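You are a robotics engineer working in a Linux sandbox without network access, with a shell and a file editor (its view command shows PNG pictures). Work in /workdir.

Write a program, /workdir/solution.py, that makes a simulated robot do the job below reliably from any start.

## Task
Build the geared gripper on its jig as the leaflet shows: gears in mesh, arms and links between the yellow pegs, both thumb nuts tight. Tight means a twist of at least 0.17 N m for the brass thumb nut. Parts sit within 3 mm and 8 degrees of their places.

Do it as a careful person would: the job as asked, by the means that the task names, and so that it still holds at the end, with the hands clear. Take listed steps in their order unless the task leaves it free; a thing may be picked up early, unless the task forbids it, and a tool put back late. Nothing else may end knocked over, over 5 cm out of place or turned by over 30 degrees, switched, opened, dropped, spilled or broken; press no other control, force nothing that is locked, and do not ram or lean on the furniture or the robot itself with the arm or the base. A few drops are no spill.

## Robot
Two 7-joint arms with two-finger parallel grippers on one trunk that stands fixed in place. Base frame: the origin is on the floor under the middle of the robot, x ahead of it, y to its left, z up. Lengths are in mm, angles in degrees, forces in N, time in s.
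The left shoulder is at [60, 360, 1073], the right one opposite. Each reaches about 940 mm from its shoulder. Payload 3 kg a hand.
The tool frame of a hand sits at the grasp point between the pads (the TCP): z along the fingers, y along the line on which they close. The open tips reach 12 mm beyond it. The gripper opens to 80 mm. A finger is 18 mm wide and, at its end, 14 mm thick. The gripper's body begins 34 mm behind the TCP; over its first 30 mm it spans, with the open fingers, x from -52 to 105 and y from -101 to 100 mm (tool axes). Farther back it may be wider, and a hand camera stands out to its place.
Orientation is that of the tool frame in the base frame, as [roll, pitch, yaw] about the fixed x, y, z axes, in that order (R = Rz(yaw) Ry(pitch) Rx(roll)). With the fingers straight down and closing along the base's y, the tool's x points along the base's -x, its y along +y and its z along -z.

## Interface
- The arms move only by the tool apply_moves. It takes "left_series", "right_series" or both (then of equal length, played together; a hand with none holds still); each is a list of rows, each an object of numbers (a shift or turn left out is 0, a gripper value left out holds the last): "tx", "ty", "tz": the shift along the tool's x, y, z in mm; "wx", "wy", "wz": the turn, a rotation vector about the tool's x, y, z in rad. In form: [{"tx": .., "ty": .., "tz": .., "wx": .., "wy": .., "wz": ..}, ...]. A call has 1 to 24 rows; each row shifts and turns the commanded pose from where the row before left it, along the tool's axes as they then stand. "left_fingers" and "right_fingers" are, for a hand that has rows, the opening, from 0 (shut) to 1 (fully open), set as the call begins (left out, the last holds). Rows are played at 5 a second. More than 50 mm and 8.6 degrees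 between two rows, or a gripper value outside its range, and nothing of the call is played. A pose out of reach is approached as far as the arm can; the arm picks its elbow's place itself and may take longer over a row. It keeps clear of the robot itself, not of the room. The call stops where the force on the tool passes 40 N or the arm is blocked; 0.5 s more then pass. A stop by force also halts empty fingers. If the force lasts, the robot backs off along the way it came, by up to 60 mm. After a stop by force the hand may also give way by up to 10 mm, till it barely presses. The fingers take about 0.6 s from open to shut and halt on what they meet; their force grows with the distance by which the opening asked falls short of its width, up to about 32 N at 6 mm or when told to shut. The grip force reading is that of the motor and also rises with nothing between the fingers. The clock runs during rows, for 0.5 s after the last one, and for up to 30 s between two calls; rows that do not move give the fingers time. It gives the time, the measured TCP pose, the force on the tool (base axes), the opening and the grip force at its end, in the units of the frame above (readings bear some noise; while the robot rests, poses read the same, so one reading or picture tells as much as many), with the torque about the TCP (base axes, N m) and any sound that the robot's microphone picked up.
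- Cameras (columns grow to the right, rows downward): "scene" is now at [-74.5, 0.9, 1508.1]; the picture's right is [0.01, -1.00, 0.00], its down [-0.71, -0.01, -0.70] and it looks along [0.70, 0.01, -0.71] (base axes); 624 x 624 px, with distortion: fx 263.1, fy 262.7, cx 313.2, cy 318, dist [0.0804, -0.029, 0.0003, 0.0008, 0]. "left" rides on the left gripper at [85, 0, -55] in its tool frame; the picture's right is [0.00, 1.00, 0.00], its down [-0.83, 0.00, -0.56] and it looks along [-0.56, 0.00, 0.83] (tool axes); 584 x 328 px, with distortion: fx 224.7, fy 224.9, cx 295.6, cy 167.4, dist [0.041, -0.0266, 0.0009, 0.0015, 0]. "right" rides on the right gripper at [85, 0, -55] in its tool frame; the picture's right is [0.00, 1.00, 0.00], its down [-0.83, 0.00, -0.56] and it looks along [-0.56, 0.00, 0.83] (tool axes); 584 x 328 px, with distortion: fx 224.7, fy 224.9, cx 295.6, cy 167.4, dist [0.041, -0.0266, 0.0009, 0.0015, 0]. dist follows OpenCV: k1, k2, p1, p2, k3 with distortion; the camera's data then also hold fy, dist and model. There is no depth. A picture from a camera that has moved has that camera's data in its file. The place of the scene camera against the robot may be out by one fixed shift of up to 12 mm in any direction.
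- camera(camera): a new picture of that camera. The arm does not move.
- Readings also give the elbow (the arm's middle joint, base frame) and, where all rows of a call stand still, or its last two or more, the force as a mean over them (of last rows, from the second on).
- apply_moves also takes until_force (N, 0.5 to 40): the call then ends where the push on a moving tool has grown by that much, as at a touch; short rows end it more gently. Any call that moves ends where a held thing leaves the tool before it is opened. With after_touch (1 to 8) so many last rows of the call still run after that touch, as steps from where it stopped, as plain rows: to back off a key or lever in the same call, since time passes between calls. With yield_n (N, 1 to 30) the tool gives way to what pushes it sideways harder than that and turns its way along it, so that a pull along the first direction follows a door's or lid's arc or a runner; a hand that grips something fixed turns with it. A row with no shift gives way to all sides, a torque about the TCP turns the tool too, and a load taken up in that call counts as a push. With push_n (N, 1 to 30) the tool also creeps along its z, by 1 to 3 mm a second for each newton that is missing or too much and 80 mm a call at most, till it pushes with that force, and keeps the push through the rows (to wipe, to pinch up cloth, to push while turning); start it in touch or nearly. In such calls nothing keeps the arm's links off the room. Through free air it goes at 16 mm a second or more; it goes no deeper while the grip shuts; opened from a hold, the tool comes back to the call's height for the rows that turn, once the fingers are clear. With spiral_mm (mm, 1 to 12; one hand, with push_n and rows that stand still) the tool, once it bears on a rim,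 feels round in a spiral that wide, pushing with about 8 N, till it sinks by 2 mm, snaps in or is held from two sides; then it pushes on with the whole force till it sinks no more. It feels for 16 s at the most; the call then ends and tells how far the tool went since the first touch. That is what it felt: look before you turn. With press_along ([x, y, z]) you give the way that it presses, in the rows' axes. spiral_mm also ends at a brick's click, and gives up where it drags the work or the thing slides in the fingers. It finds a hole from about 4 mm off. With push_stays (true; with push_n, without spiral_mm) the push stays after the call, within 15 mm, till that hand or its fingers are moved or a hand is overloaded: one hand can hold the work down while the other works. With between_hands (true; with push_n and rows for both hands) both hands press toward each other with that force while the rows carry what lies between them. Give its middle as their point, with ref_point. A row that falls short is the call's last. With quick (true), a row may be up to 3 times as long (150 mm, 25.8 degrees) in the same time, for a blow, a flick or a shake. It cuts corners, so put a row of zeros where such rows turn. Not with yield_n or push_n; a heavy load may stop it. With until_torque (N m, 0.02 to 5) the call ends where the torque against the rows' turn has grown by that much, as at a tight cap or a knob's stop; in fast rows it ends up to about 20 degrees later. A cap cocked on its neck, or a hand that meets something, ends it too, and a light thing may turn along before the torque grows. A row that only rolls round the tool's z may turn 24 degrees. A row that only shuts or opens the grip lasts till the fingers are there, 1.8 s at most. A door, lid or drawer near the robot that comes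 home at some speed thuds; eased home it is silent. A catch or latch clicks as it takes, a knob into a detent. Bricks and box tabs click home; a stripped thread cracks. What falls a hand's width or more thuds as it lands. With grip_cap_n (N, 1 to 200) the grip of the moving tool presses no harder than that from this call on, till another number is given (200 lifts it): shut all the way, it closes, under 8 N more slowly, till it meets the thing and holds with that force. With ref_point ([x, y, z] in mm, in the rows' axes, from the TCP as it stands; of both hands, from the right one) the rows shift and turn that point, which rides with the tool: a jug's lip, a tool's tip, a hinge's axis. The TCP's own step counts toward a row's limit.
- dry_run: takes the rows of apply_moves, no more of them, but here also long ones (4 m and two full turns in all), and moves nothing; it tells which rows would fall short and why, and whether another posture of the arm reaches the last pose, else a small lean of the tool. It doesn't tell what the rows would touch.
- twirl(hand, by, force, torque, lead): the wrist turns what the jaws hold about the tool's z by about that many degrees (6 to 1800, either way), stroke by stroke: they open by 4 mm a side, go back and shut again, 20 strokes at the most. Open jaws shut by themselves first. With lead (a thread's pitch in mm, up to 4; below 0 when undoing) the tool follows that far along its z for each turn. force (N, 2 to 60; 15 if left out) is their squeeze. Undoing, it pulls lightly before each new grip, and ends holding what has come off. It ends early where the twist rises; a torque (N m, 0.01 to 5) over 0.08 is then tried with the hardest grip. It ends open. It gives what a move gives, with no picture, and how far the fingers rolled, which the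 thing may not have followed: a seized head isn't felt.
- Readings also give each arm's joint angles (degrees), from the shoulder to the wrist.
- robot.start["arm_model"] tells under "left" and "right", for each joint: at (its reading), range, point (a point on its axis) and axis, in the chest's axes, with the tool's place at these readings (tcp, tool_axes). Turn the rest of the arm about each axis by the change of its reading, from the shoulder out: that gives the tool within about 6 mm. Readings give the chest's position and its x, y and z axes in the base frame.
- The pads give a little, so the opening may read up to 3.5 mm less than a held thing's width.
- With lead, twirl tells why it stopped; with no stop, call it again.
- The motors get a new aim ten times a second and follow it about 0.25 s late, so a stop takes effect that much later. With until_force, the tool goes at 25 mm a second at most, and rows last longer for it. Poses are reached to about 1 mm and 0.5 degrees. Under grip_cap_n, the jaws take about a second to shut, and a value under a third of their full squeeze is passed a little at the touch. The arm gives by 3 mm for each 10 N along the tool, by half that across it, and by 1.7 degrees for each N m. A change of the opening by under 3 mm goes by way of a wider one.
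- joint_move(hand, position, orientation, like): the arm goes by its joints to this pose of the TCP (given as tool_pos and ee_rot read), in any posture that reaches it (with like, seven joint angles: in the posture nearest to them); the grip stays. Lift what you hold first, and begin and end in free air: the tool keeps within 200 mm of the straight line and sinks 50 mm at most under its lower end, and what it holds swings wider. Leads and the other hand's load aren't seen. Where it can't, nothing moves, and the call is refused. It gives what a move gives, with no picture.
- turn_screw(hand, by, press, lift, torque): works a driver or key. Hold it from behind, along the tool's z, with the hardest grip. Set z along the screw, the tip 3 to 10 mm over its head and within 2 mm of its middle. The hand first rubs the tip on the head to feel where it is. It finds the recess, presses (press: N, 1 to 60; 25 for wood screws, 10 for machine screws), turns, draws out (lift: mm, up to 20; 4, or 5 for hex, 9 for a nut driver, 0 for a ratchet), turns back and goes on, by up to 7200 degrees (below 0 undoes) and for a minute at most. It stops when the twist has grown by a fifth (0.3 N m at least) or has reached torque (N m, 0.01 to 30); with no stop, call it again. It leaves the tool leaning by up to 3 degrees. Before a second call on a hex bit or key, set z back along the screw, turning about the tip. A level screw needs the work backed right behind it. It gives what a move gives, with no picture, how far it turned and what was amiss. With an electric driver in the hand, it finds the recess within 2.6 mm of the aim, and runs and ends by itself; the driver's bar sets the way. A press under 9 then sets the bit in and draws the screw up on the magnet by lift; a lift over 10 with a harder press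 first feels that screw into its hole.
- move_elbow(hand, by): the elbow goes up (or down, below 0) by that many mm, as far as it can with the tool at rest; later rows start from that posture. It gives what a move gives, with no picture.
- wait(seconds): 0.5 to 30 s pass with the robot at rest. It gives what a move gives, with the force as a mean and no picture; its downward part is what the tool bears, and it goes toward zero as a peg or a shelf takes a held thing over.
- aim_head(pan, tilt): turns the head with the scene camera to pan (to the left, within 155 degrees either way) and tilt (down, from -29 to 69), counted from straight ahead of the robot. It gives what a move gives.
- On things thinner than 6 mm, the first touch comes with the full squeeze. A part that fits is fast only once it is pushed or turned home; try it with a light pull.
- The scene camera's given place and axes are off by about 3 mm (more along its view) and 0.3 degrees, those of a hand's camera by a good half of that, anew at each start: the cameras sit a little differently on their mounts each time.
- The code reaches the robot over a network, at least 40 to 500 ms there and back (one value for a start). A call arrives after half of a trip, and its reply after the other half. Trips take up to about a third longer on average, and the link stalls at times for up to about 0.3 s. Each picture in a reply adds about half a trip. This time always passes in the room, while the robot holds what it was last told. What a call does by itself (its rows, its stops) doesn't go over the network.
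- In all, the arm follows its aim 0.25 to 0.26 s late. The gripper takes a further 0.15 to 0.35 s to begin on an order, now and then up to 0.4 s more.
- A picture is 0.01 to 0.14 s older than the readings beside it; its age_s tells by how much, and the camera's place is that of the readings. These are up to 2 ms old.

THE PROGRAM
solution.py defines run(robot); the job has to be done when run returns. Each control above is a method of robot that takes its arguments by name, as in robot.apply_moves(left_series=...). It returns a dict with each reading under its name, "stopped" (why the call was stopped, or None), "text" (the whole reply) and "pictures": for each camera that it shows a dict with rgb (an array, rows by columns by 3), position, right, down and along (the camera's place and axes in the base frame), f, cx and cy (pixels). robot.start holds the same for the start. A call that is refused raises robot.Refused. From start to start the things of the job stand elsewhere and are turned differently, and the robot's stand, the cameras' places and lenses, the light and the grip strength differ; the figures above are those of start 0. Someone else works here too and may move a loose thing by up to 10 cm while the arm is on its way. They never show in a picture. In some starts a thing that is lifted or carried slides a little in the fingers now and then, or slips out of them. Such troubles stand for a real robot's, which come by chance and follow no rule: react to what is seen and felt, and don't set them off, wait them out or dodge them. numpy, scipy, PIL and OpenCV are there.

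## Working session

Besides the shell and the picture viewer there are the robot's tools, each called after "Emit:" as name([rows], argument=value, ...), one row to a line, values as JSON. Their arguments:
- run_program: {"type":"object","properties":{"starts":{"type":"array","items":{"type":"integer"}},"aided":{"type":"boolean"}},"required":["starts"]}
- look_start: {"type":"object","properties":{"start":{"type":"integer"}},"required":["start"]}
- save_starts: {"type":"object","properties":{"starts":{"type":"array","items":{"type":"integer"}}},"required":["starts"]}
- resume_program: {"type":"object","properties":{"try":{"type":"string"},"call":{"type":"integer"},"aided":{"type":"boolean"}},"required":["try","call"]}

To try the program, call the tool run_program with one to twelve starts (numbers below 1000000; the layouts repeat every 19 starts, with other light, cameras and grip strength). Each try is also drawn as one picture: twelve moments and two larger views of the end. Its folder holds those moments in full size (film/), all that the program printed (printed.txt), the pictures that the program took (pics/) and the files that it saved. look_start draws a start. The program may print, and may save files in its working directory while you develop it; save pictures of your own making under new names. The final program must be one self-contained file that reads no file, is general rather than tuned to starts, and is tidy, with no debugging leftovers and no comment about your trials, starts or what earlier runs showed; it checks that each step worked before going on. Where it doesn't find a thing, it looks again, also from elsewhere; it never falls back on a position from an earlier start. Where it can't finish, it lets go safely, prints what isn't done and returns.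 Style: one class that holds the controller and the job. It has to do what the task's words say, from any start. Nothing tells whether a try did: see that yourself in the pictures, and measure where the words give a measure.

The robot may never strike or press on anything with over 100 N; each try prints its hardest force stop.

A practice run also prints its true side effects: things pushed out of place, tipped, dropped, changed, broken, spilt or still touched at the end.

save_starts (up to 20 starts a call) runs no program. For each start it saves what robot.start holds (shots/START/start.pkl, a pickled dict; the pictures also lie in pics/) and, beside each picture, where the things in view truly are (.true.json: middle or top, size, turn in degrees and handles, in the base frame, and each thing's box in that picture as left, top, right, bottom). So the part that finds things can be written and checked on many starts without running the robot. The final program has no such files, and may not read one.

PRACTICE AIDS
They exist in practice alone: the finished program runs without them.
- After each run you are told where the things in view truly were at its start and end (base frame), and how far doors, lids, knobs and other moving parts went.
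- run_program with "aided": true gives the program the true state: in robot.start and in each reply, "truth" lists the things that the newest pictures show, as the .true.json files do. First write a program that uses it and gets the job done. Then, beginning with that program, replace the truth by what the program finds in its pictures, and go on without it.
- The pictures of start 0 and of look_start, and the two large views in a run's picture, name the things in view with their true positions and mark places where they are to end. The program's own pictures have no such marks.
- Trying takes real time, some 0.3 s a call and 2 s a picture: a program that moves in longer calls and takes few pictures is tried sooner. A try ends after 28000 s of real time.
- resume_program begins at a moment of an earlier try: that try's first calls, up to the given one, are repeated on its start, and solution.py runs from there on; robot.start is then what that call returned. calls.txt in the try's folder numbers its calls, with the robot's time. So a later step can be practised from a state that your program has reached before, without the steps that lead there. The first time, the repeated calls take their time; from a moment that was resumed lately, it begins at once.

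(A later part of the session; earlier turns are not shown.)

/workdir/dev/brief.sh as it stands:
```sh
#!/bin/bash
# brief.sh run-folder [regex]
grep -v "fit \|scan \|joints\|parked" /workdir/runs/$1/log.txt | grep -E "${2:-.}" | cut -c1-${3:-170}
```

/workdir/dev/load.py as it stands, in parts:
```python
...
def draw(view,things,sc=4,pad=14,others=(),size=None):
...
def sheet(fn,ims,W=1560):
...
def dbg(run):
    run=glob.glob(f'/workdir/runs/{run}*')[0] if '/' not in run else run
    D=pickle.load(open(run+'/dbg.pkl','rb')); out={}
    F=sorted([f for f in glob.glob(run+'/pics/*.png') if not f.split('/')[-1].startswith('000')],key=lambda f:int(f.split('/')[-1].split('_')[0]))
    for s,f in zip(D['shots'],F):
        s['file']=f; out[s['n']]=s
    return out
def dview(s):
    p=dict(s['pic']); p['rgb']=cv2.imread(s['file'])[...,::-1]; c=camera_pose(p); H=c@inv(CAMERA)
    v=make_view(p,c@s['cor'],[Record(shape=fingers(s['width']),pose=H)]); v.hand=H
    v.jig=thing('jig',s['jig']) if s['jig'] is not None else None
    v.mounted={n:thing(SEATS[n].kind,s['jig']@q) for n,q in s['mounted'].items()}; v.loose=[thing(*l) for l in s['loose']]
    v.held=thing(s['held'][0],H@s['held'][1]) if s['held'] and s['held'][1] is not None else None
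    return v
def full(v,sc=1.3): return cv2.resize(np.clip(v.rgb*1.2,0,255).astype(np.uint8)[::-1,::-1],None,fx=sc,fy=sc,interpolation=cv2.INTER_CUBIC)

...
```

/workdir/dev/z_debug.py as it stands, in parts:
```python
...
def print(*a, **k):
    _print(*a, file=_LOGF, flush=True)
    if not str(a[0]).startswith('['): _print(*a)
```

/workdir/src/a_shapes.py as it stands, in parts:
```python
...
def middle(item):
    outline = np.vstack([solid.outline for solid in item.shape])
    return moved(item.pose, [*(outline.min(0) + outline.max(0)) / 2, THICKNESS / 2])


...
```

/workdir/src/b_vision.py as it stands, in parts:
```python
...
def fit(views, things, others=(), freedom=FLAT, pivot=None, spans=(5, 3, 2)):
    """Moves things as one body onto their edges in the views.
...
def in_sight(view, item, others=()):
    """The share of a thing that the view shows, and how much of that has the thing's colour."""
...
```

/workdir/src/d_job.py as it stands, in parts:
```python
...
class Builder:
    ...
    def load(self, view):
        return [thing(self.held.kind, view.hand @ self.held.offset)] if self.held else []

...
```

```bash
cd /workdir; grep -n "not where it was" runs/022_start0/log.txt | head; n=$(grep -n "not where it was" runs/022_start0/log.txt | head -1 | cut -d: -f1); sed -n "$((n-40)),$((n+40))p" runs/022_start0/log.txt | cut -c1-200
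```

```text
78:the jig is not where it was
88:the jig is not where it was
98:the jig is not where it was
108:the jig is not where it was
[ 100.1 #56] scan right gear arm(631,201,-16) gear arm(641,85,166) left jaw(750,-208,9) link(609,-183,-20) cover(772,65,2) nut(752,198,-0) nut(788,147,2) right jaw(711,-296,-165) link(609,-244,-12) pi
[ 106.9 #59]    joints right [627.05, -329.57, 910.27, -0.1] [-1.2, 16.1, 4.3, 123.2, -1.6, 40.8, 4.3] elbow [228.0, -358.0, 1354.0]
[ 106.9 #60] scan right gear arm(631,201,-16) gear arm(641,85,166) left jaw(749,-208,9) link(609,-184,-21) cover(772,65,2) nut(752,198,-0) nut(788,147,2) right jaw(711,-296,-165) link(609,-245,-13) pi
[ 111.9 #62]    joints right [675.35, -531.27, 1020.67, 30.3] [-14.8, 18.2, -0.8, 101.7, 0.2, 60.2, -46.0] elbow [233.0, -406.0, 1348.0]
[ 111.9 #63] scan right gear arm(631,201,-16) gear arm(641,85,166) left jaw(749,-208,9) link(609,-184,-21) cover(772,65,2) nut(752,198,-0) nut(788,147,2) right jaw(711,-296,-165) link(609,-245,-13) pi
[ 111.9 #63] plan left gear arm gear arm right grasp [42.0, 0.0, 14.5, 0.0, 0.0, 0.0] at [614.11, 91.69, 754.8, 166.22, 0.0, 0.0] cost 3.0 open 25.2 direct
[ 120.0 #65]    joints right [614.05, 90.53, 810.77, 166.0] [18.8, 52.0, 25.8, 84.2, -26.7, 49.8, -112.7] elbow [331.0, -230.0, 1208.0]
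[ 120.0 #66] scan right gear arm(631,199,-16) left jaw(749,-208,9) link(609,-184,-21) cover(772,65,2) nut(752,198,-0) nut(788,147,2) right jaw(711,-296,-165) link(609,-245,-13) pinion(617,-294,19) gea
[ 120.0 #66] plan left gear arm gear arm right grasp [42.0, 0.0, 14.5, 0.0, 0.0, 0.0] at [613.63, 91.7, 754.8, 166.24, 0.0, 0.0] cost 2.0 open 25.2 direct
[ 132.1 #73]    fit measure_hold gear arm q 0.90 [0.04, -0.06, 0.0, 0.15, 0.0, 0.0]
[ 132.1 #73]    fit measure_hold gear arm q 0.90 [-0.03, 0.0, -0.05, -0.0, 0.26, 0.0]
[ 132.1 #73] held gear arm 11.9 [-41.69, -0.05, -13.85, 0.15, -0.07, 0.03] ref [-41.71, -0.05, -13.9, 0.15, 0.19, 0.03]
[ 137.7 #76] DROP left gear arm
dropped left gear arm
[ 137.7 #76] RECOVER
[ 137.7 #76] release [716.05, -14.77, 811.07, 166.0, 0.0, -0.1] F [-0.6 -1.  -0.5] w 18.7
[ 141.9 #79] HUNT gear arm [743.0, -21.0, 801.0]
[ 147.9 #81]    joints right [734.45, -27.67, 849.97, 38.3] [23.5, 52.1, 4.0, 71.7, -4.1, 56.4, -10.1] elbow [335.0, -235.0, 1202.0]
[ 152.7 #84]    joints right [701.05, -4.47, 837.97, -21.4] [33.6, 49.2, -6.0, 79.1, 5.3, 52.0, 47.8] elbow [310.0, -202.0, 1217.0]
[ 157.8 #86]    joints right [749.75, -65.77, 838.07, 98.3] [12.5, 53.7, 15.2, 72.6, -14.8, 55.5, -68.2] elbow [351.0, -276.0, 1197.0]
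[ 157.8 #87] HUNTED gear arm [749.65, -13.03, 760.4, 165.6, 2.49, 10.0] [736.  -9. 764.] [([736.0, -7.0, 770.0], 166.0, 11)]
[ 171.0 #89]    joints right [750.35, -10.37, 829.27, 8.0] [30.9, 65.1, -4.1, 50.3, -5.3, 69.6, 23.0] elbow [338.0, -200.0, 1130.0]
[ 171.0 #89] grip right gear arm grasp [0.0, 0.0, 13.5, -157.5, 0.0, 0.0] at [749.67, -10.62, 773.68, 7.75, 1.5, -10.19] open 57.0
[ 180.0 #95]    fit measure_hold gear arm q 0.80 [-0.3, -0.19, -0.0, 0.26, 0.0, -0.0]
[ 180.0 #95]    fit measure_hold gear arm q 0.81 [0.02, 0.01, 0.03, -0.0, -0.17, 0.07]
[ 180.0 #95] held gear arm 43.6 [0.13, 0.08, -13.89, 157.76, -0.02, -0.08] ref [0.12, 0.08, -13.87, 157.76, -0.19, -0.01]
[ 180.0 #95] put down
[ 186.0 #97]    joints right [604.65, 33.23, 808.27, 112.2] [19.0, 43.8, 18.8, 97.1, -19.4, 42.4, -64.7] elbow [312.0, -246.0, 1248.0]
[ 186.0 #98] scan right gear arm(631,199,-16) left jaw(749,-208,9) link(609,-184,-21) cover(772,65,2) nut(788,147,2) right jaw(711,-296,-165) link(609,-245,-13) pinion(617,-294,19) nut(752,198,-0)
[ 188.7 #99]    joints right [604.75, 33.23, 809.07, 112.1] [19.0, 43.7, 18.9, 97.1, -19.4, 42.5, -64.7] elbow [312.0, -246.0, 1246.0]
[ 194.1 #101] release [604.55, 34.33, 754.87, 112.5, -0.1, 0.2] F [ 0.2  0.  -2. ] w 43.6
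[ 197.0 #103] plan left gear arm gear arm left grasp [42.0, 0.0, 14.5, 0.0, 0.0, 0.0] at [657.6, 191.49, 754.8, -16.16, 0.0, 0.0] cost 3.5 open 25.2 direct
[ 203.2 #105]    joints right [420.45, -469.87, 1001.07, -0.0] [-17.9, -24.8, 1.1, 155.3, 0.4, 49.2, -17.2] elbow [10.0, -341.0, 1393.0]
[ 203.2 #106]    reply None ['right hand out of reach, approached as far as the arm can: row 1'] [420.8, -469.5, 1001.1] F [0.5, 0.3, -0.7] T [0.02, 0.01, 0.0]
[ 204.4 #106]    parked right [-17.9, -24.8, 1.1, 155.3, 0.4, 49.2, -17.2] [420.8, -469.5, 1001.1]
[ 210.8 #108]    joints left [659.7, 190.13, 811.0, -16.3] [9.2, 35.1, 6.8, 110.1, -6.7, 35.4, 4.0] elbow [302.0, 313.0, 1287.0]
[ 210.8 #109]    fit locate_jig jig q 0.23 [0.04, 1.08, 0.0, 0.08, 0.0, 0.0]
[ 210.8 #109]    fit locate_jig jig q 0.34 [-12.95, 1.17, 0.0, 0.12, 0.0, 0.0]
[ 210.8 #109]    fit locate_jig jig q 0.35 [6.12, -1.16, 0.0, -0.05, 0.0, 0.0]
[ 210.8 #109]    fit locate_jig jig q 0.22 [2.48, -10.83, 0.0, -23.04, 0.0, 0.0]
the jig is not where it was
[ 210.8 #109] RECOVER
[ 210.8 #109] release [659.7, 190.13, 811.0, -16.3, 0.1, 0.0] F [0.2 0.2 0.1] w 79.8
[ 216.2 #113] scan left gear arm(631,201,-16) left jaw(749,-208,9) link(609,-184,-21) cover(772,65,2) nut(789,148,7) right jaw(711,-296,-165) link(609,-245,-13) pinion(617,-294,19) nut(752,198,0) gear
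[ 216.2 #113] plan left gear arm gear arm left grasp [42.0, 0.0, 14.5, 0.0, 0.0, 0.0] at [657.46, 193.45, 754.8, -15.89, 0.0, 0.0] cost 2.0 open 25.2 direct
[ 219.6 #114]    joints left [657.8, 193.53, 809.2, -15.8] [9.1, 34.9, 6.6, 110.7, -6.6, 34.9, 4.2] elbow [304.0, 309.0, 1286.0]
[ 219.6 #115]    fit locate_jig jig q 0.16 [-0.01, 1.8, 0.0, 0.09, 0.0, 0.0]
[ 219.6 #115]    fit locate_jig jig q 0.27 [-7.94, 0.42, 0.0, 9.91, 0.0, 0.0]
[ 219.6 #115]    fit locate_jig jig q 0.16 [-4.28, -11.31, 0.0, -24.26, 0.0, 0.0]
[ 219.6 #115]    fit locate_jig jig q 0.28 [3.35, -1.9, 0.0, -0.18, 0.0, 0.0]
the jig is not where it was
[ 219.6 #115] RECOVER
[ 219.6 #115] release [657.8, 193.53, 809.2, -15.8, 0.1, -0.0] F [-0.3  0.8  0. ] w 79.8
[ 224.7 #119] scan left gear arm(631,201,-16) left jaw(749,-208,9) link(609,-184,-21) cover(772,65,2) nut(789,148,7) right jaw(711,-296,-165) link(609,-245,-13) pinion(617,-294,19) nut(752,198,1) gear
[ 224.7 #119] plan left gear arm gear arm left grasp [42.0, 0.0, 14.5, 0.0, 0.0, 0.0] at [657.62, 193.11, 754.8, -15.87, 0.0, 0.0] cost 2.0 open 25.2 direct
[ 228.2 #120]    joints left [656.7, 191.83, 809.9, -15.8] [9.3, 34.7, 6.6, 110.9, -6.6, 34.9, 4.3] elbow [302.0, 310.0, 1288.0]
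[ 228.2 #121]    fit locate_jig jig q 0.16 [0.83, 1.41, 0.0, 0.13, 0.0, 0.0]
[ 228.2 #121]    fit locate_jig jig q 0.27 [-12.89, 0.38, 0.0, 5.33, 0.0, 0.0]
[ 228.2 #121]    fit locate_jig jig q 0.31 [3.04, -1.44, 0.0, -0.07, 0.0, 0.0]
[ 228.2 #121]    fit locate_jig jig q 0.21 [0.98, -4.09, 0.0, -29.1, 0.0, 0.0]
the jig is not where it was
[ 228.2 #121] RECOVER
[ 228.2 #121] release [656.7, 191.83, 809.9, -15.8, 0.1, -0.0] F [ 0.1  0.4 -0.4] w 79.8
[ 233.5 #125] scan left gear arm(630,201,-16) left jaw(749,-208,9) link(609,-184,-21) cover(772,65,2) nut(788,148,7) right jaw(711,-296,-165) link(609,-245,-13) pinion(617,-294,19) nut(752,198,0) gear
[ 233.5 #125] plan left gear arm gear arm left grasp [42.0, 0.0, 14.5, 0.0, 0.0, 0.0] at [657.2, 193.4, 754.8, -15.91, 0.0, 0.0] cost 2.0 open 25.2 direct
[ 236.9 #126]    joints left [656.7, 193.73, 810.1, -16.3] [9.1, 34.6, 6.6, 111.1, -6.6, 34.7, 3.7] elbow [302.0, 312.0, 1286.0]
[ 236.9 #127]    fit locate_jig jig q 0.19 [-0.22, 1.88, 0.0, 0.18, 0.0, 0.0]
[ 236.9 #127]    fit locate_jig jig q 0.30 [-12.38, 1.94, 0.0, 0.06, 0.0, 0.0]
[ 236.9 #127]    fit locate_jig jig q 0.26 [2.38, -1.92, 0.0, -0.01, 0.0, 0.0]
[ 236.9 #127]    fit locate_jig jig q 0.24 [4.67, -2.6, 0.0, -29.99, 0.0, 0.0]
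the jig is not where it was
done 0
[ 236.9 #127] cpu 41.976013425
```

```bash
cd /workdir/dev; cat > t3.py <<'E'
from load import *
S=dbg('022_start0')
ims=[]
for n in (109,115,87,98):
    v=dview(S[n]); print(n,in_sight(v,v.jig),fit([v],[v.jig])[1], [ (t['centre'],t['yaw']) for t in S[n]['truth'] if t['name']=='gripper jig'], middle(v.jig))
    ims.append(full(v,1.3))
v=dview(S[109]); ims.append(draw(v,[v.jig],4))
sheet('/tmp/a.png',ims)
E
python t3.py
```

```text
109 [0.62 0.54] 0.22857142857142856 [([717.0, -60.0, 762.0], -90.0)] [716.48 -60.45 762.1 ]
115 [0.6  0.52] 0.15625 [([717.0, -60.0, 762.0], -90.0)] [716.48 -60.45 762.1 ]
87 [0.99 0.83] 0.9246575342465754 [([717.0, -60.0, 762.0], -90.0)] [716.48 -60.45 762.1 ]
98 [0.25 0.86] 1.0 [([717.0, -60.0, 762.0], -90.0)] [716.48 -60.45 762.1 ]
```

View /tmp/a.png

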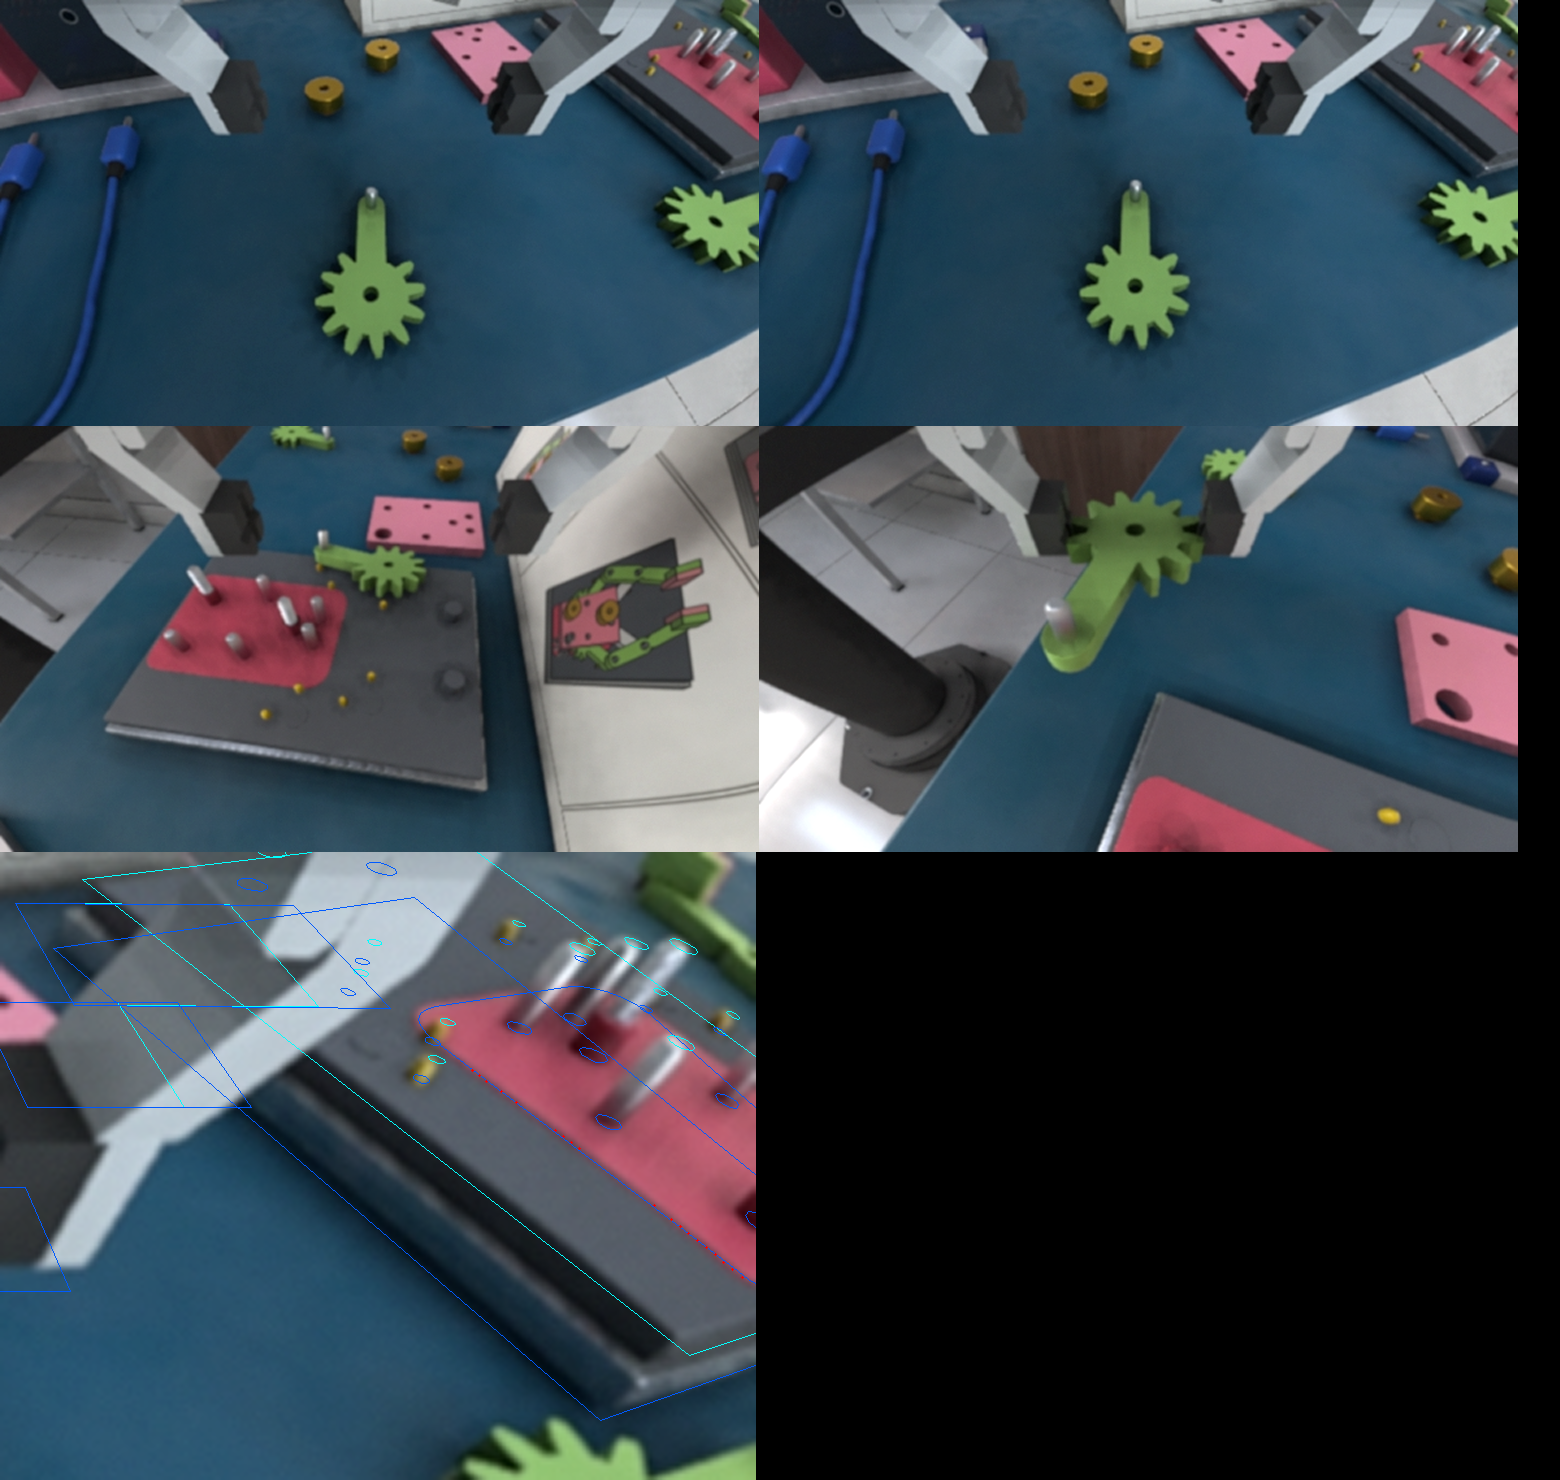

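```bash
cd /workdir; dev/brief.sh 022_start6 . 210 | tail -50; echo ======; dev/brief.sh 022_start10 . 210 | tail -60
```

```text
[1760.9 #934]    reply None ['stops so far: 1, the hardest at 49 N'] [577.0, -280.7, 907.2] F [-0.9, 0.3, 0.1] T [0.0, -0.02, 0.0]
[1763.9 #936]    reply None ['stops so far: 1, the hardest at 49 N'] [577.0, -279.7, 1021.2] F [0.3, 0.3, -0.9] T [-0.01, -0.03, -0.01]
[1766.0 #937]    reply None ['stops so far: 1, the hardest at 49 N'] [626.9, -484.7, 1020.4] F [0.0, -0.1, 0.1] T [0.03, 0.0, -0.02]
[1768.2 #939]    reply None ['stops so far: 1, the hardest at 49 N'] [420.4, -468.4, 1020.9] F [0.6, 0.3, 0.7] T [-0.01, 0.02, -0.05]
[1771.5 #940]    reply None ['stops so far: 1, the hardest at 49 N'] [419.5, -468.8, 1000.7] F [0.3, -1.2, -0.1] T [-0.01, -0.01, 0.03]
[1772.9 #941]    reply None ['right hand out of reach, approached as far as the arm can: row 1', 'stops so far: 1, the hardest at 49 N'] [419.6, -468.8, 1000.6] F [0.3, 0.1, -0.8] T [-0.01, -0.01, 0.0]
[1774.3 #942]    reply None ['stops so far: 1, the hardest at 49 N'] [581.6, 98.0, 1000.4] F [-0.1, 0.4, -0.2] T [-0.03, 0.02, 0.0]
[1776.9 #943]    reply None ['stops so far: 1, the hardest at 49 N'] [579.8, 99.0, 909.8] F [-0.1, -0.1, -0.7] T [0.03, 0.01, -0.02]
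[1778.6 #945]    reply None ['stops so far: 1, the hardest at 49 N'] [687.4, 119.1, 909.3] F [0.8, 0.6, -0.7] T [0.0, 0.01, 0.01]
[1783.6 #947]    reply None ['stops so far: 1, the hardest at 49 N'] [685.7, 263.8, 911.1] F [0.3, 0.8, 0.5] T [-0.04, -0.03, 0.0]
[1786.7 #949]    reply None ['stops so far: 1, the hardest at 49 N'] [579.3, 258.8, 909.9] F [-0.9, 0.1, -0.4] T [0.02, 0.02, 0.01]
[1790.4 #951]    reply None ['stops so far: 1, the hardest at 49 N'] [579.2, 256.3, 1018.6] F [-0.7, 0.6, -0.6] T [-0.01, 0.0, 0.02]
[1792.9 #952]    reply None ['stops so far: 1, the hardest at 49 N'] [629.9, 458.6, 1019.9] F [0.5, 0.1, 0.3] T [0.0, -0.01, 0.01]
[1795.1 #953] HUNT right jaw [670.0, 3.0, 761.0]
[1795.1 #954]    reply None ['stops so far: 1, the hardest at 49 N'] [660.0, 14.4, 1021.4] F [0.4, 0.1, -0.2] T [-0.03, 0.0, 0.02]
[1799.0 #955]    reply None ['stops so far: 1, the hardest at 49 N'] [662.4, 7.5, 1019.3] F [-0.7, -1.0, 0.1] T [0.03, -0.03, 0.0]
[1799.9 #956]    reply None ['stops so far: 1, the hardest at 49 N'] [662.9, 7.1, 846.9] F [-0.9, 0.5, 1.4] T [-0.01, 0.03, 0.04]
[1801.9 #958]    reply None ['stops so far: 1, the hardest at 49 N'] [671.2, 47.7, 848.1] F [-0.4, 0.1, 0.0] T [0.02, 0.0, 0.08]
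[1804.7 #959]    reply None ['stops so far: 1, the hardest at 49 N'] [671.2, 48.4, 837.5] F [-0.8, 1.0, -0.1] T [-0.02, 0.0, 0.0]
[1806.0 #961]    reply None ['stops so far: 1, the hardest at 49 N'] [631.0, -19.3, 838.3] F [-0.3, -0.1, -0.7] T [-0.02, -0.01, 0.0]
[1810.6 #962] HUNTED right jaw None None [([700.0, -40.0, 773.0], -121.0, 91)]
[1810.6 #963]    reply None ['stops so far: 1, the hardest at 49 N'] [630.2, -20.6, 908.8] F [-0.2, -0.1, -0.3] T [0.03, 0.02, -0.01]
[1818.5 #964]    reply None ['stops so far: 1, the hardest at 49 N'] [579.1, 102.4, 910.3] F [0.3, 0.6, -0.5] T [-0.05, 0.02, -0.01]
[1821.4 #966]    reply None ['stops so far: 1, the hardest at 49 N'] [688.6, 120.3, 909.4] F [-1.3, 0.3, -0.4] T [0.02, 0.0, -0.01]
[1825.3 #968]    reply None ['stops so far: 1, the hardest at 49 N'] [688.8, 259.3, 911.3] F [0.0, -0.7, 0.6] T [0.0, 0.0, -0.01]
[1829.6 #970]    reply None ['stops so far: 1, the hardest at 49 N'] [577.3, 259.4, 906.6] F [0.0, 0.0, 0.5] T [0.01, -0.04, 0.0]
[1832.6 #972]    reply None ['stops so far: 1, the hardest at 49 N'] [577.9, 259.0, 1021.6] F [0.5, 0.4, -0.5] T [-0.01, 0.02, -0.01]
[1834.8 #973]    reply None ['stops so far: 1, the hardest at 49 N'] [627.5, 459.1, 1020.1] F [-0.1, -0.6, 0.0] T [-0.02, 0.02, -0.01]
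[1836.9 #975]    reply None ['stops so far: 1, the hardest at 49 N'] [419.7, 470.8, 1020.4] F [-0.6, 0.8, -1.1] T [0.05, -0.02, -0.02]
[1840.3 #976]    reply None ['stops so far: 1, the hardest at 49 N'] [420.1, 470.2, 1000.2] F [0.5, 0.1, 0.1] T [-0.01, -0.05, 0.03]
[1841.6 #977]    reply None ['left hand out of reach, approached as far as the arm can: row 1', 'stops so far: 1, the hardest at 49 N'] [420.0, 470.3, 1000.3] F [0.6, 1.4, 1.2] T [0.01, 0.04, -0.02]
[1843.0 #978]    reply None ['stops so far: 1, the hardest at 49 N'] [577.4, -118.9, 999.7] F [-0.6, 0.0, -0.8] T [0.02, -0.01, 0.01]
[1845.8 #979]    reply None ['stops so far: 1, the hardest at 49 N'] [577.6, -121.7, 907.8] F [-0.1, 0.2, -1.2] T [0.03, -0.03, -0.01]
[1847.8 #981]    reply None ['stops so far: 1, the hardest at 49 N'] [689.0, -140.5, 910.2] F [-0.5, 0.1, 0.5] T [-0.02, 0.03, -0.03]
[1850.3 #983]    reply None ['stops so far: 1, the hardest at 49 N'] [687.6, -281.1, 910.2] F [-0.4, -0.4, 0.1] T [-0.03, 0.0, 0.01]
[1853.5 #985]    reply None ['stops so far: 1, the hardest at 49 N'] [687.4, -281.4, 929.5] F [0.4, -0.3, -0.6] T [0.03, 0.02, 0.02]
[1855.1 #986]    reply None ['stops so far: 1, the hardest at 49 N'] [578.1, -279.4, 931.7] F [0.5, -0.3, 0.2] T [-0.02, 0.02, 0.04]
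[1856.7 #987]    reply None ['stops so far: 1, the hardest at 49 N'] [577.1, -280.2, 908.7] F [0.5, 0.2, 0.7] T [-0.01, -0.03, -0.05]
[1858.0 #989]    reply None ['stops so far: 1, the hardest at 49 N'] [575.2, -279.7, 1019.8] F [-0.1, 0.4, 0.0] T [0.0, 0.01, 0.0]
[1860.2 #990]    reply None ['stops so far: 1, the hardest at 49 N'] [628.2, -480.7, 1017.0] F [0.8, -0.4, 0.1] T [-0.03, 0.02, 0.05]
[1862.3 #991] HUNT right jaw [670.0, 3.0, 761.0]
[1862.3 #992]    reply None ['stops so far: 1, the hardest at 49 N'] [660.2, -1.9, 1018.6] F [0.5, -0.7, 0.0] T [0.04, -0.04, 0.0]
[1866.0 #993]    reply None ['stops so far: 1, the hardest at 49 N'] [659.0, -0.1, 850.0] F [0.7, 0.1, 0.2] T [-0.03, -0.01, 0.01]
[1868.0 #995]    reply None ['stops so far: 1, the hardest at 49 N'] [632.9, 24.6, 848.1] F [0.8, 0.3, -0.3] T [0.02, 0.0, 0.03]
[1870.8 #996]    reply None ['stops so far: 1, the hardest at 49 N'] [630.4, 25.5, 837.7] F [-0.1, -0.8, 0.0] T [-0.02, 0.0, 0.0]
[1872.1 #998]    reply None ['stops so far: 1, the hardest at 49 N'] [671.0, -43.5, 837.6] F [0.2, -0.4, -0.2] T [0.0, 0.02, 0.04]
[1876.7 #999] HUNTED right jaw None None [([700.0, -40.0, 773.0], -121.0, 91)]
no right jaw is to be seen
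done 6
[1876.7 #999] cpu 412.020304732
======
[ 336.6 #207] held pinion 10.9 [-0.36, 0.0, -24.23, -22.5, 0.16, -0.04] ref [-0.36, 0.0, -24.24, -22.5, 0.16, -0.04]
[ 341.5 #210] DROP pinion
dropped pinion
[ 341.5 #210] RECOVER
[ 341.5 #210] release [649.16, -81.01, 809.54, -81.2, -0.2, -0.0] F [ 0.4  0.7 -0.1] w 17.7
[ 345.2 #213] HUNT pinion [649.0, -81.0, 789.0]
[ 357.9 #221] HUNTED pinion [648.43, -110.45, 757.39, 122.05, -0.59, 0.03] [ 648. -110.  761.] [([649.0, -111.0, 771.0], -58.0, 0)]
[ 371.3 #223] grip right pinion grasp [0.0, 0.0, 22.0, 37.5, 0.0, 0.0] at [648.56, -110.64, 779.39, 69.55, -0.33, 0.48] open 23.5
[ 378.0 #229] held pinion 11.3 [0.99, 0.02, -22.01, -37.5, 0.02, 0.04] ref [0.99, 0.02, -21.75, -37.5, 0.02, 0.04]
[ 378.0 #229] put down
[ 384.9 #235]    reply TOUCH [] [654.3, -151.1, 761.8] F [-0.3, 0.1, -0.1] T [0.0, 0.0, 0.0]
[ 387.6 #235] release [653.96, -150.61, 761.84, 82.4, 0.0, -0.1] F [-0.3  0.1 -0.1] w 11.3
[ 389.8 #237] plan pinion pinion right grasp [0.0, 0.0, 25.0, 22.5, 0.0, 0.0] at [654.11, -149.63, 764.62, 67.4, 0.0, 0.0] cost 0.5 open 23.1 direct
[ 391.3 #239] plan pinion pinion right grasp [0.0, 0.0, 25.0, 22.5, 0.0, 0.0] at [654.32, -149.85, 764.62, 67.44, 0.0, 0.0] cost 0.0 open 23.1 direct
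[ 400.8 #246] held pinion 11.0 [0.21, 0.04, -24.67, -22.5, -0.09, -0.19] ref [0.21, 0.04, -24.67, -22.5, -0.09, -0.19]
[ 404.3 #249] hold same [0.21, 0.04, -24.67, -22.5, -0.09, -0.19] [([648.0, -82.0, 801.0], -90.0, 0)]
[ 409.4 #254] over pinion err [-0.05  0.52] lift 0.0 open 19.1
[ 417.2 #256] release [648.96, -79.81, 782.64, 22.5, 0.2, 0.2] F [-0.2 -0.4  0.9] w 11.0
[ 421.3 #260] verified pinion [0.4, -0.01, 0.0, 0.13, 0.0, 0.0]
[ 421.3 #260] plan left link link right grasp [44.0, 0.0, 14.5, 0.0, 0.0, 0.0] at [604.08, -227.18, 754.12, 174.11, 0.0, 0.0] cost 2.0 open 25.4 direct
[ 427.5 #263] plan left link link right grasp [44.0, 0.0, 14.5, 0.0, 0.0, 0.0] at [603.9, -227.3, 754.12, 173.8, 0.0, 0.0] cost 1.0 open 25.4 direct
[ 437.3 #270] held link 12.1 [-43.89, -0.04, -14.6, 0.25, 0.02, 0.31] ref [-43.86, -0.04, -14.7, 0.25, -0.21, 0.31]
[ 442.8 #273] DROP left link
dropped left link
[ 442.8 #273] RECOVER
[ 442.8 #273] release [749.16, -23.71, 835.54, 173.5, 0.0, -0.2] F [-0.2 -0.2  0.8] w 19.3
[ 446.4 #276] HUNT link [771.0, -26.0, 825.0]
[ 461.7 #286] HUNTED link [732.15, -79.81, 761.53, 12.23, 1.88, 8.83] [754. -76. 765.] [([754.0, -72.0, 763.0], -168.0, 120)]
[ 474.7 #289] grip right link grasp [22.0, 0.0, 14.71, 0.0, 0.0, 0.0] at [754.5, -77.09, 775.35, 12.23, 1.88, 8.83] open 25.4
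[ 481.4 #294] release [754.26, -77.41, 776.04, 12.2, 1.9, 8.9] F [ 0.6 -1.2  2.9] w 7.3
the fingers shut to 7.3 mm on the link
[ 482.7 #295] RECOVER
[ 482.7 #295] release [754.36, -77.31, 774.74, 12.2, 1.9, 8.9] F [-0.8  0.3  0. ] w 25.3
[ 486.1 #298] HUNT link [754.0, -76.0, 765.0]
[ 495.9 #306] HUNTED link [832.31, 42.89, 743.46, -50.59, 27.86, -25.34] [847.  27. 736.] [([754.0, -68.0, 764.0], -168.0, 90)]
no hand has room to take the link from where it fell
[ 495.9 #306] RECOVER
[ 495.9 #306] release [739.06, -118.51, 838.04, 70.7, -0.2, -0.2] F [0.1 0.  0.2] w 79.7
[ 510.5 #309] HUNT link [847.0, 27.0, 736.0]
[ 523.6 #318]    reply stopped in row 4 (right hand): the force on the tool passed its limit at 48 N (the readings are from after the stop); the commanded pose is now the measured one ['stops so far: 1, the har
[ 525.0 #319]    reply None ['stops so far: 1, the hardest at 48 N'] [820.5, -143.1, 996.0] F [-0.5, -0.6, 2.3] T [0.01, -0.2, -0.01]
the right hand was stopped: None
[ 525.8 #319] RECOVER
[ 525.8 #319] release [820.16, -142.61, 996.04, 85.6, -1.0, -5.5] F [-0.5 -0.6  2.3] w 79.7
[ 525.8 #320]    reply None ['stops so far: 1, the hardest at 48 N'] [820.5, -143.1, 996.0] F [-0.6, -0.2, 3.0] T [0.01, -0.21, -0.04]
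[ 526.6 #321]    reply None ['stops so far: 1, the hardest at 48 N'] [820.5, -143.1, 996.0] F [0.4, 0.4, 3.0] T [0.01, -0.21, -0.03]
[ 527.4 #322]    reply None ['stops so far: 1, the hardest at 48 N'] [820.0, -143.5, 1025.5] F [0.1, -0.6, 0.3] T [0.03, -0.01, -0.01]
[ 529.3 #322] HUNT link [847.0, 27.0, 736.0]
[ 529.3 #323]    reply None ['stops so far: 1, the hardest at 48 N'] [820.3, -143.6, 1045.6] F [-0.9, -0.4, 0.0] T [-0.01, 0.01, 0.0]
[ 530.2 #324]    reply None ['stops so far: 1, the hardest at 48 N'] [760.7, -17.0, 1045.8] F [-0.3, -0.4, -0.4] T [0.03, 0.02, 0.03]
[ 532.0 #325]    reply None ['stops so far: 1, the hardest at 48 N'] [762.3, -16.9, 850.1] F [0.0, 0.4, 0.0] T [-0.04, 0.05, 0.0]
[ 534.0 #327]    reply None ['stops so far: 1, the hardest at 48 N'] [746.0, 11.3, 850.2] F [-0.6, 0.0, 0.2] T [-0.02, -0.02, -0.05]
[ 536.4 #328]    reply None ['stops so far: 1, the hardest at 48 N'] [745.4, 10.8, 836.6] F [0.3, 0.6, -1.2] T [0.03, -0.01, -0.02]
[ 537.5 #330]    reply None ['stops so far: 1, the hardest at 48 N'] [745.3, 11.8, 1057.5] F [-0.5, 0.2, -0.8] T [0.0, -0.03, -0.02]
[ 539.4 #331]    reply None ['stops so far: 1, the hardest at 48 N'] [812.2, -153.5, 1057.9] F [-0.4, -0.4, -0.2] T [0.01, -0.01, -0.03]
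[ 543.2 #332]    reply stopped in row 5 (right hand): the force on the tool passed its limit at 45 N (the readings are from after the stop); the commanded pose is now the measured one ['stops so far: 2, the har
[ 544.6 #333]    reply None ['stops so far: 2, the hardest at 48 N'] [822.2, -152.0, 994.8] F [-0.1, -0.2, 1.5] T [0.06, -0.25, -0.05]
the right hand was stopped: None
done 3
[ 545.4 #333] cpu 101.56719913900001
```

```bash
cd /workdir; cat dev/st.py; cat dev/sc1.py; grep -h HUNTED runs/022_*/log.txt | cut -c1-170 | awk '!s[$NF $(NF-1)]++'; python - <<'E'
import pickle
D=pickle.load(open('/workdir/runs/022_start10/dbg.pkl','rb'))
print([t for t in D['shots'][-1]['truth']][:3])
E
```

```text
from load import *
from multiprocessing import Pool
cv2.setNumThreads(1)
TN={'link': 'straight link', 'pinion': 'drive pinion', 'cover': 'cover plate', 'nut': 'brass thumb nut'}
def tmid(item):
    P=np.vstack([at_height(s.outline,z) for s in item.shape for z in (s.low,s.high)]); return moved(item.pose,(P.min(0)+P.max(0))/2)
def case(a):
    run,ns,kind,spot=a; D=dbg(run); V=[dview(D[n]) for n in ns]; v=V[-1]; others=[v.jig,*v.mounted.values(),*v.loose]
    tab=v.jig.pose[2,3]-JIG_HEIGHT
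    space=np.stack(np.meshgrid(spot[0]+np.arange(-90,91,3.),spot[1]+np.arange(-90,91,3.),tab+np.arange(3,64,3.)),-1)
    t0=time.time(); r=find_stray(V,kind,space,others); dt=time.time()-t0
    T=[t for n in ns for t in D[n]['truth'] or [] if t['name']==TN.get(kind,kind)]
    if r is None: return f'{run} {ns} {kind} NONE {[round(q,2) for _,q in getattr(find_stray,"dbg",(0,[]))[1]]}',[]
    t=min(T,key=lambda t:norm(np.array(t['centre'])-tmid(r)))
    c,tries,n=find_stray.dbg
    return f"{run} {ns[0]} {kind} {dt:.0f}s lump {n} mid {tmid(r).round(1)} h {heading(r.pose):.0f} lean {lean(r.pose):.0f} | {t['centre']} {t['yaw']} {t['tilt']} | c {c[0]:.1f} q "+' '.join(f'{q:.2f}/{lean(p):.0f}' for p,q in tries[:12:2]),[draw(x,[r],3,10,others) for x in V]
def last3(run,a,b): return [n for n in dbg(run) if a<=n<=b][-3:]
if __name__=='__main__':
    import re
    C=[]
    for r in sorted(glob.glob('/workdir/runs/%s_*'%sys.argv[1])):
        for l in open(r+'/log.txt'):
            m=re.search(r"DROP (.*?) (\d+) (\d+) spot \[(.*?)\].*STRAY",l)
            if m: C.append((r.split('/')[-1],last3(r.split('/')[-1],int(m[2]),int(m[3])),m[1],eval(m[4])))
    ims=[]
    for s,im in Pool(2).map(case,C): print(s); ims+=im
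    sheet('/tmp/a.png',ims)
def scenario(b):
    b.use('left'); b.use('right'); b.park(); b.hand='left'; b.aim=b.pose(); b.get_ready('left')
    def nut(): return min([p for p in b.loose if p.kind=='nut'],key=lambda p:middle(p)[0])
    for k,(aside,roll) in enumerate(((0,0),(4,5),(6,5),(6,0),(8,5),(8,0))):
        x,y,_=nut().pose[:3,3]; yaw=0; side=1 if k%2 else -1
        def top(x,y): return frame(x,y,b.chart.table+14,yaw)@frame(0,side*aside,0,roll=-side*roll)@frame(0,side*47,TIP)
        b.travel(raised(top(x,y),55),opening=OPEN); b.scan(anew=nut()); x,y,_=nut().pose[:3,3]; T=top(x,y)
        _log('try',aside,roll,(x,y),_truth(b,'nut'))
        b.go(raised(T,55)); b.settle(raised(T,4),4); b.lower(raised(T,-3),0.5,3)
        if k==0:
            for n,d in ((4,(0,-10)),(8,(0,-10)),(8,(0,10)),(12,(0,-10))):
                b.follow(way(b.hand,b.aim,frame(*d)@b.aim,2.5),rest=5,push_n=n)
                _log(n,d,b.read('force'),_vec(b.pose()))
        else:
            b.follow(way(b.hand,b.aim,frame(0,side*30)@b.aim,5),push_n=4); _log(b.read('force'))
        b.go(raised(b.aim,55),rest=2); nut().pose=frame(0,side*30)@nut().pose; b.scan(anew=nut()); _log('after',_truth(b,'nut'))
[ 157.8 #87] HUNTED gear arm [749.65, -13.03, 760.4, 165.6, 2.49, 10.0] [736.  -9. 764.] [([736.0, -7.0, 770.0], 166.0, 11)]
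[ 123.9 #85] HUNTED gear arm [678.84, 30.77, 739.5, -12.99, -0.2, -0.25] [693.  28. 744.] [([693.0, 27.0, 750.0], -13.0, 0)]
[ 251.1 #157] HUNTED gear arm [666.25, -97.91, 758.66, -0.87, -3.3, 1.75] [680. -98. 763.] [([680.0, -99.0, 770.0], -1.0, 4)]
[ 357.9 #221] HUNTED pinion [648.43, -110.45, 757.39, 122.05, -0.59, 0.03] [ 648. -110.  761.] [([649.0, -111.0, 771.0], -58.0, 0)]
[ 461.7 #286] HUNTED link [732.15, -79.81, 761.53, 12.23, 1.88, 8.83] [754. -76. 765.] [([754.0, -72.0, 763.0], -168.0, 120)]
[ 495.9 #306] HUNTED link [832.31, 42.89, 743.46, -50.59, 27.86, -25.34] [847.  27. 736.] [([754.0, -68.0, 764.0], -168.0, 90)]
[ 148.6 #85] HUNTED gear arm [711.0, 37.38, 740.24, -152.71, 0.03, -0.02] [698.  31. 744.] [([698.0, 30.0, 750.0], -153.0, 0)]
[ 295.4 #154] HUNTED gear arm [649.12, -107.31, 757.82, -55.0, 0.81, 0.4] [ 657. -119.  762.] [([657.0, -120.0, 768.0], -55.0, 1)]
[ 437.6 #228] HUNTED pinion [713.38, -345.51, 739.87, 83.49, 0.32, 0.12] [ 713. -345.  744.] [([713.0, -346.0, 753.0], 84.0, 0)]
[ 522.9 #269] HUNTED pinion [608.86, -54.8, 739.99, 162.38, 0.66, 0.32] [609. -55. 744.] [([608.0, -55.0, 753.0], 163.0, 0)]
[ 605.5 #317] HUNTED link [680.67, -92.04, 765.89, 19.81, 0.04, 1.44] [702. -85. 770.] [([702.0, -85.0, 776.0], 20.0, 0)]
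[ 763.8 #402] HUNTED link [767.97, -131.07, 757.56, 119.61, -1.23, -0.06] [ 757. -112.  762.] [([757.0, -112.0, 768.0], 120.0, 1)]
[ 885.6 #465] HUNTED left jaw None None [([751.0, -98.0, 774.0], -22.0, 90)]
[ 147.7 #86] HUNTED gear arm [605.59, 82.41, 739.26, -16.74, -0.08, 0.41] [619.  78. 743.] [([619.0, 79.0, 750.0], -17.0, 0)]
[ 278.8 #155] HUNTED gear arm [606.38, 31.84, 762.62, -3.62, -8.83, -12.51] [620.  32. 769.] [([643.0, 19.0, 768.0], 38.0, 0)]
[ 425.2 #237] HUNTED pinion [579.01, -100.14, 739.78, 119.76, -0.49, -0.28] [ 579. -100.  744.] [([580.0, -100.0, 753.0], 29.0, 0)]
[ 511.9 #287] HUNTED link [788.12, 86.44, 743.25, 91.58, -1.32, 71.62] [791. 109. 745.] [([686.0, 20.0, 770.0], 16.0, 32)]
[ 737.7 #406] HUNTED link [720.43, -1.46, 757.05, -77.64, -0.0, 3.31] [725. -23. 761.] [([726.0, -23.0, 768.0], -77.0, 0)]
[ 862.2 #473] HUNTED left jaw [673.4, -19.06, 774.27, -6.28, 12.03, 2.21] [709. -37. 770.] [([711.0, -37.0, 777.0], -96.0, 13)]
[1007.4 #553] HUNTED right jaw None None [([700.0, -40.0, 773.0], -121.0, 91)]
[{'name': 'gear arm', 'centre': [694.0, -89.0, 768.0], 'size': [74.0, 46.0, 20.0], 'yaw': -37.0, 'tilt': 0, 'foot_top_z': [758.0, 778.0]}, {'name': 'straight link', 'centre': [696.0, -180.0, 750.0], 'size': [58.0, 13.0, 20.0], 'yaw': 0.0, 'tilt': 0, 'foot_top_z': [740.0, 760.0]}, {'name': 'left jaw', 'centre': [584.0, -97.0, 751.0], 'size': [42.0, 91.0, 22.0], 'yaw': -170.0, 'tilt': 0, 'foot_top_z': [740.0, 762.0]}]
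```

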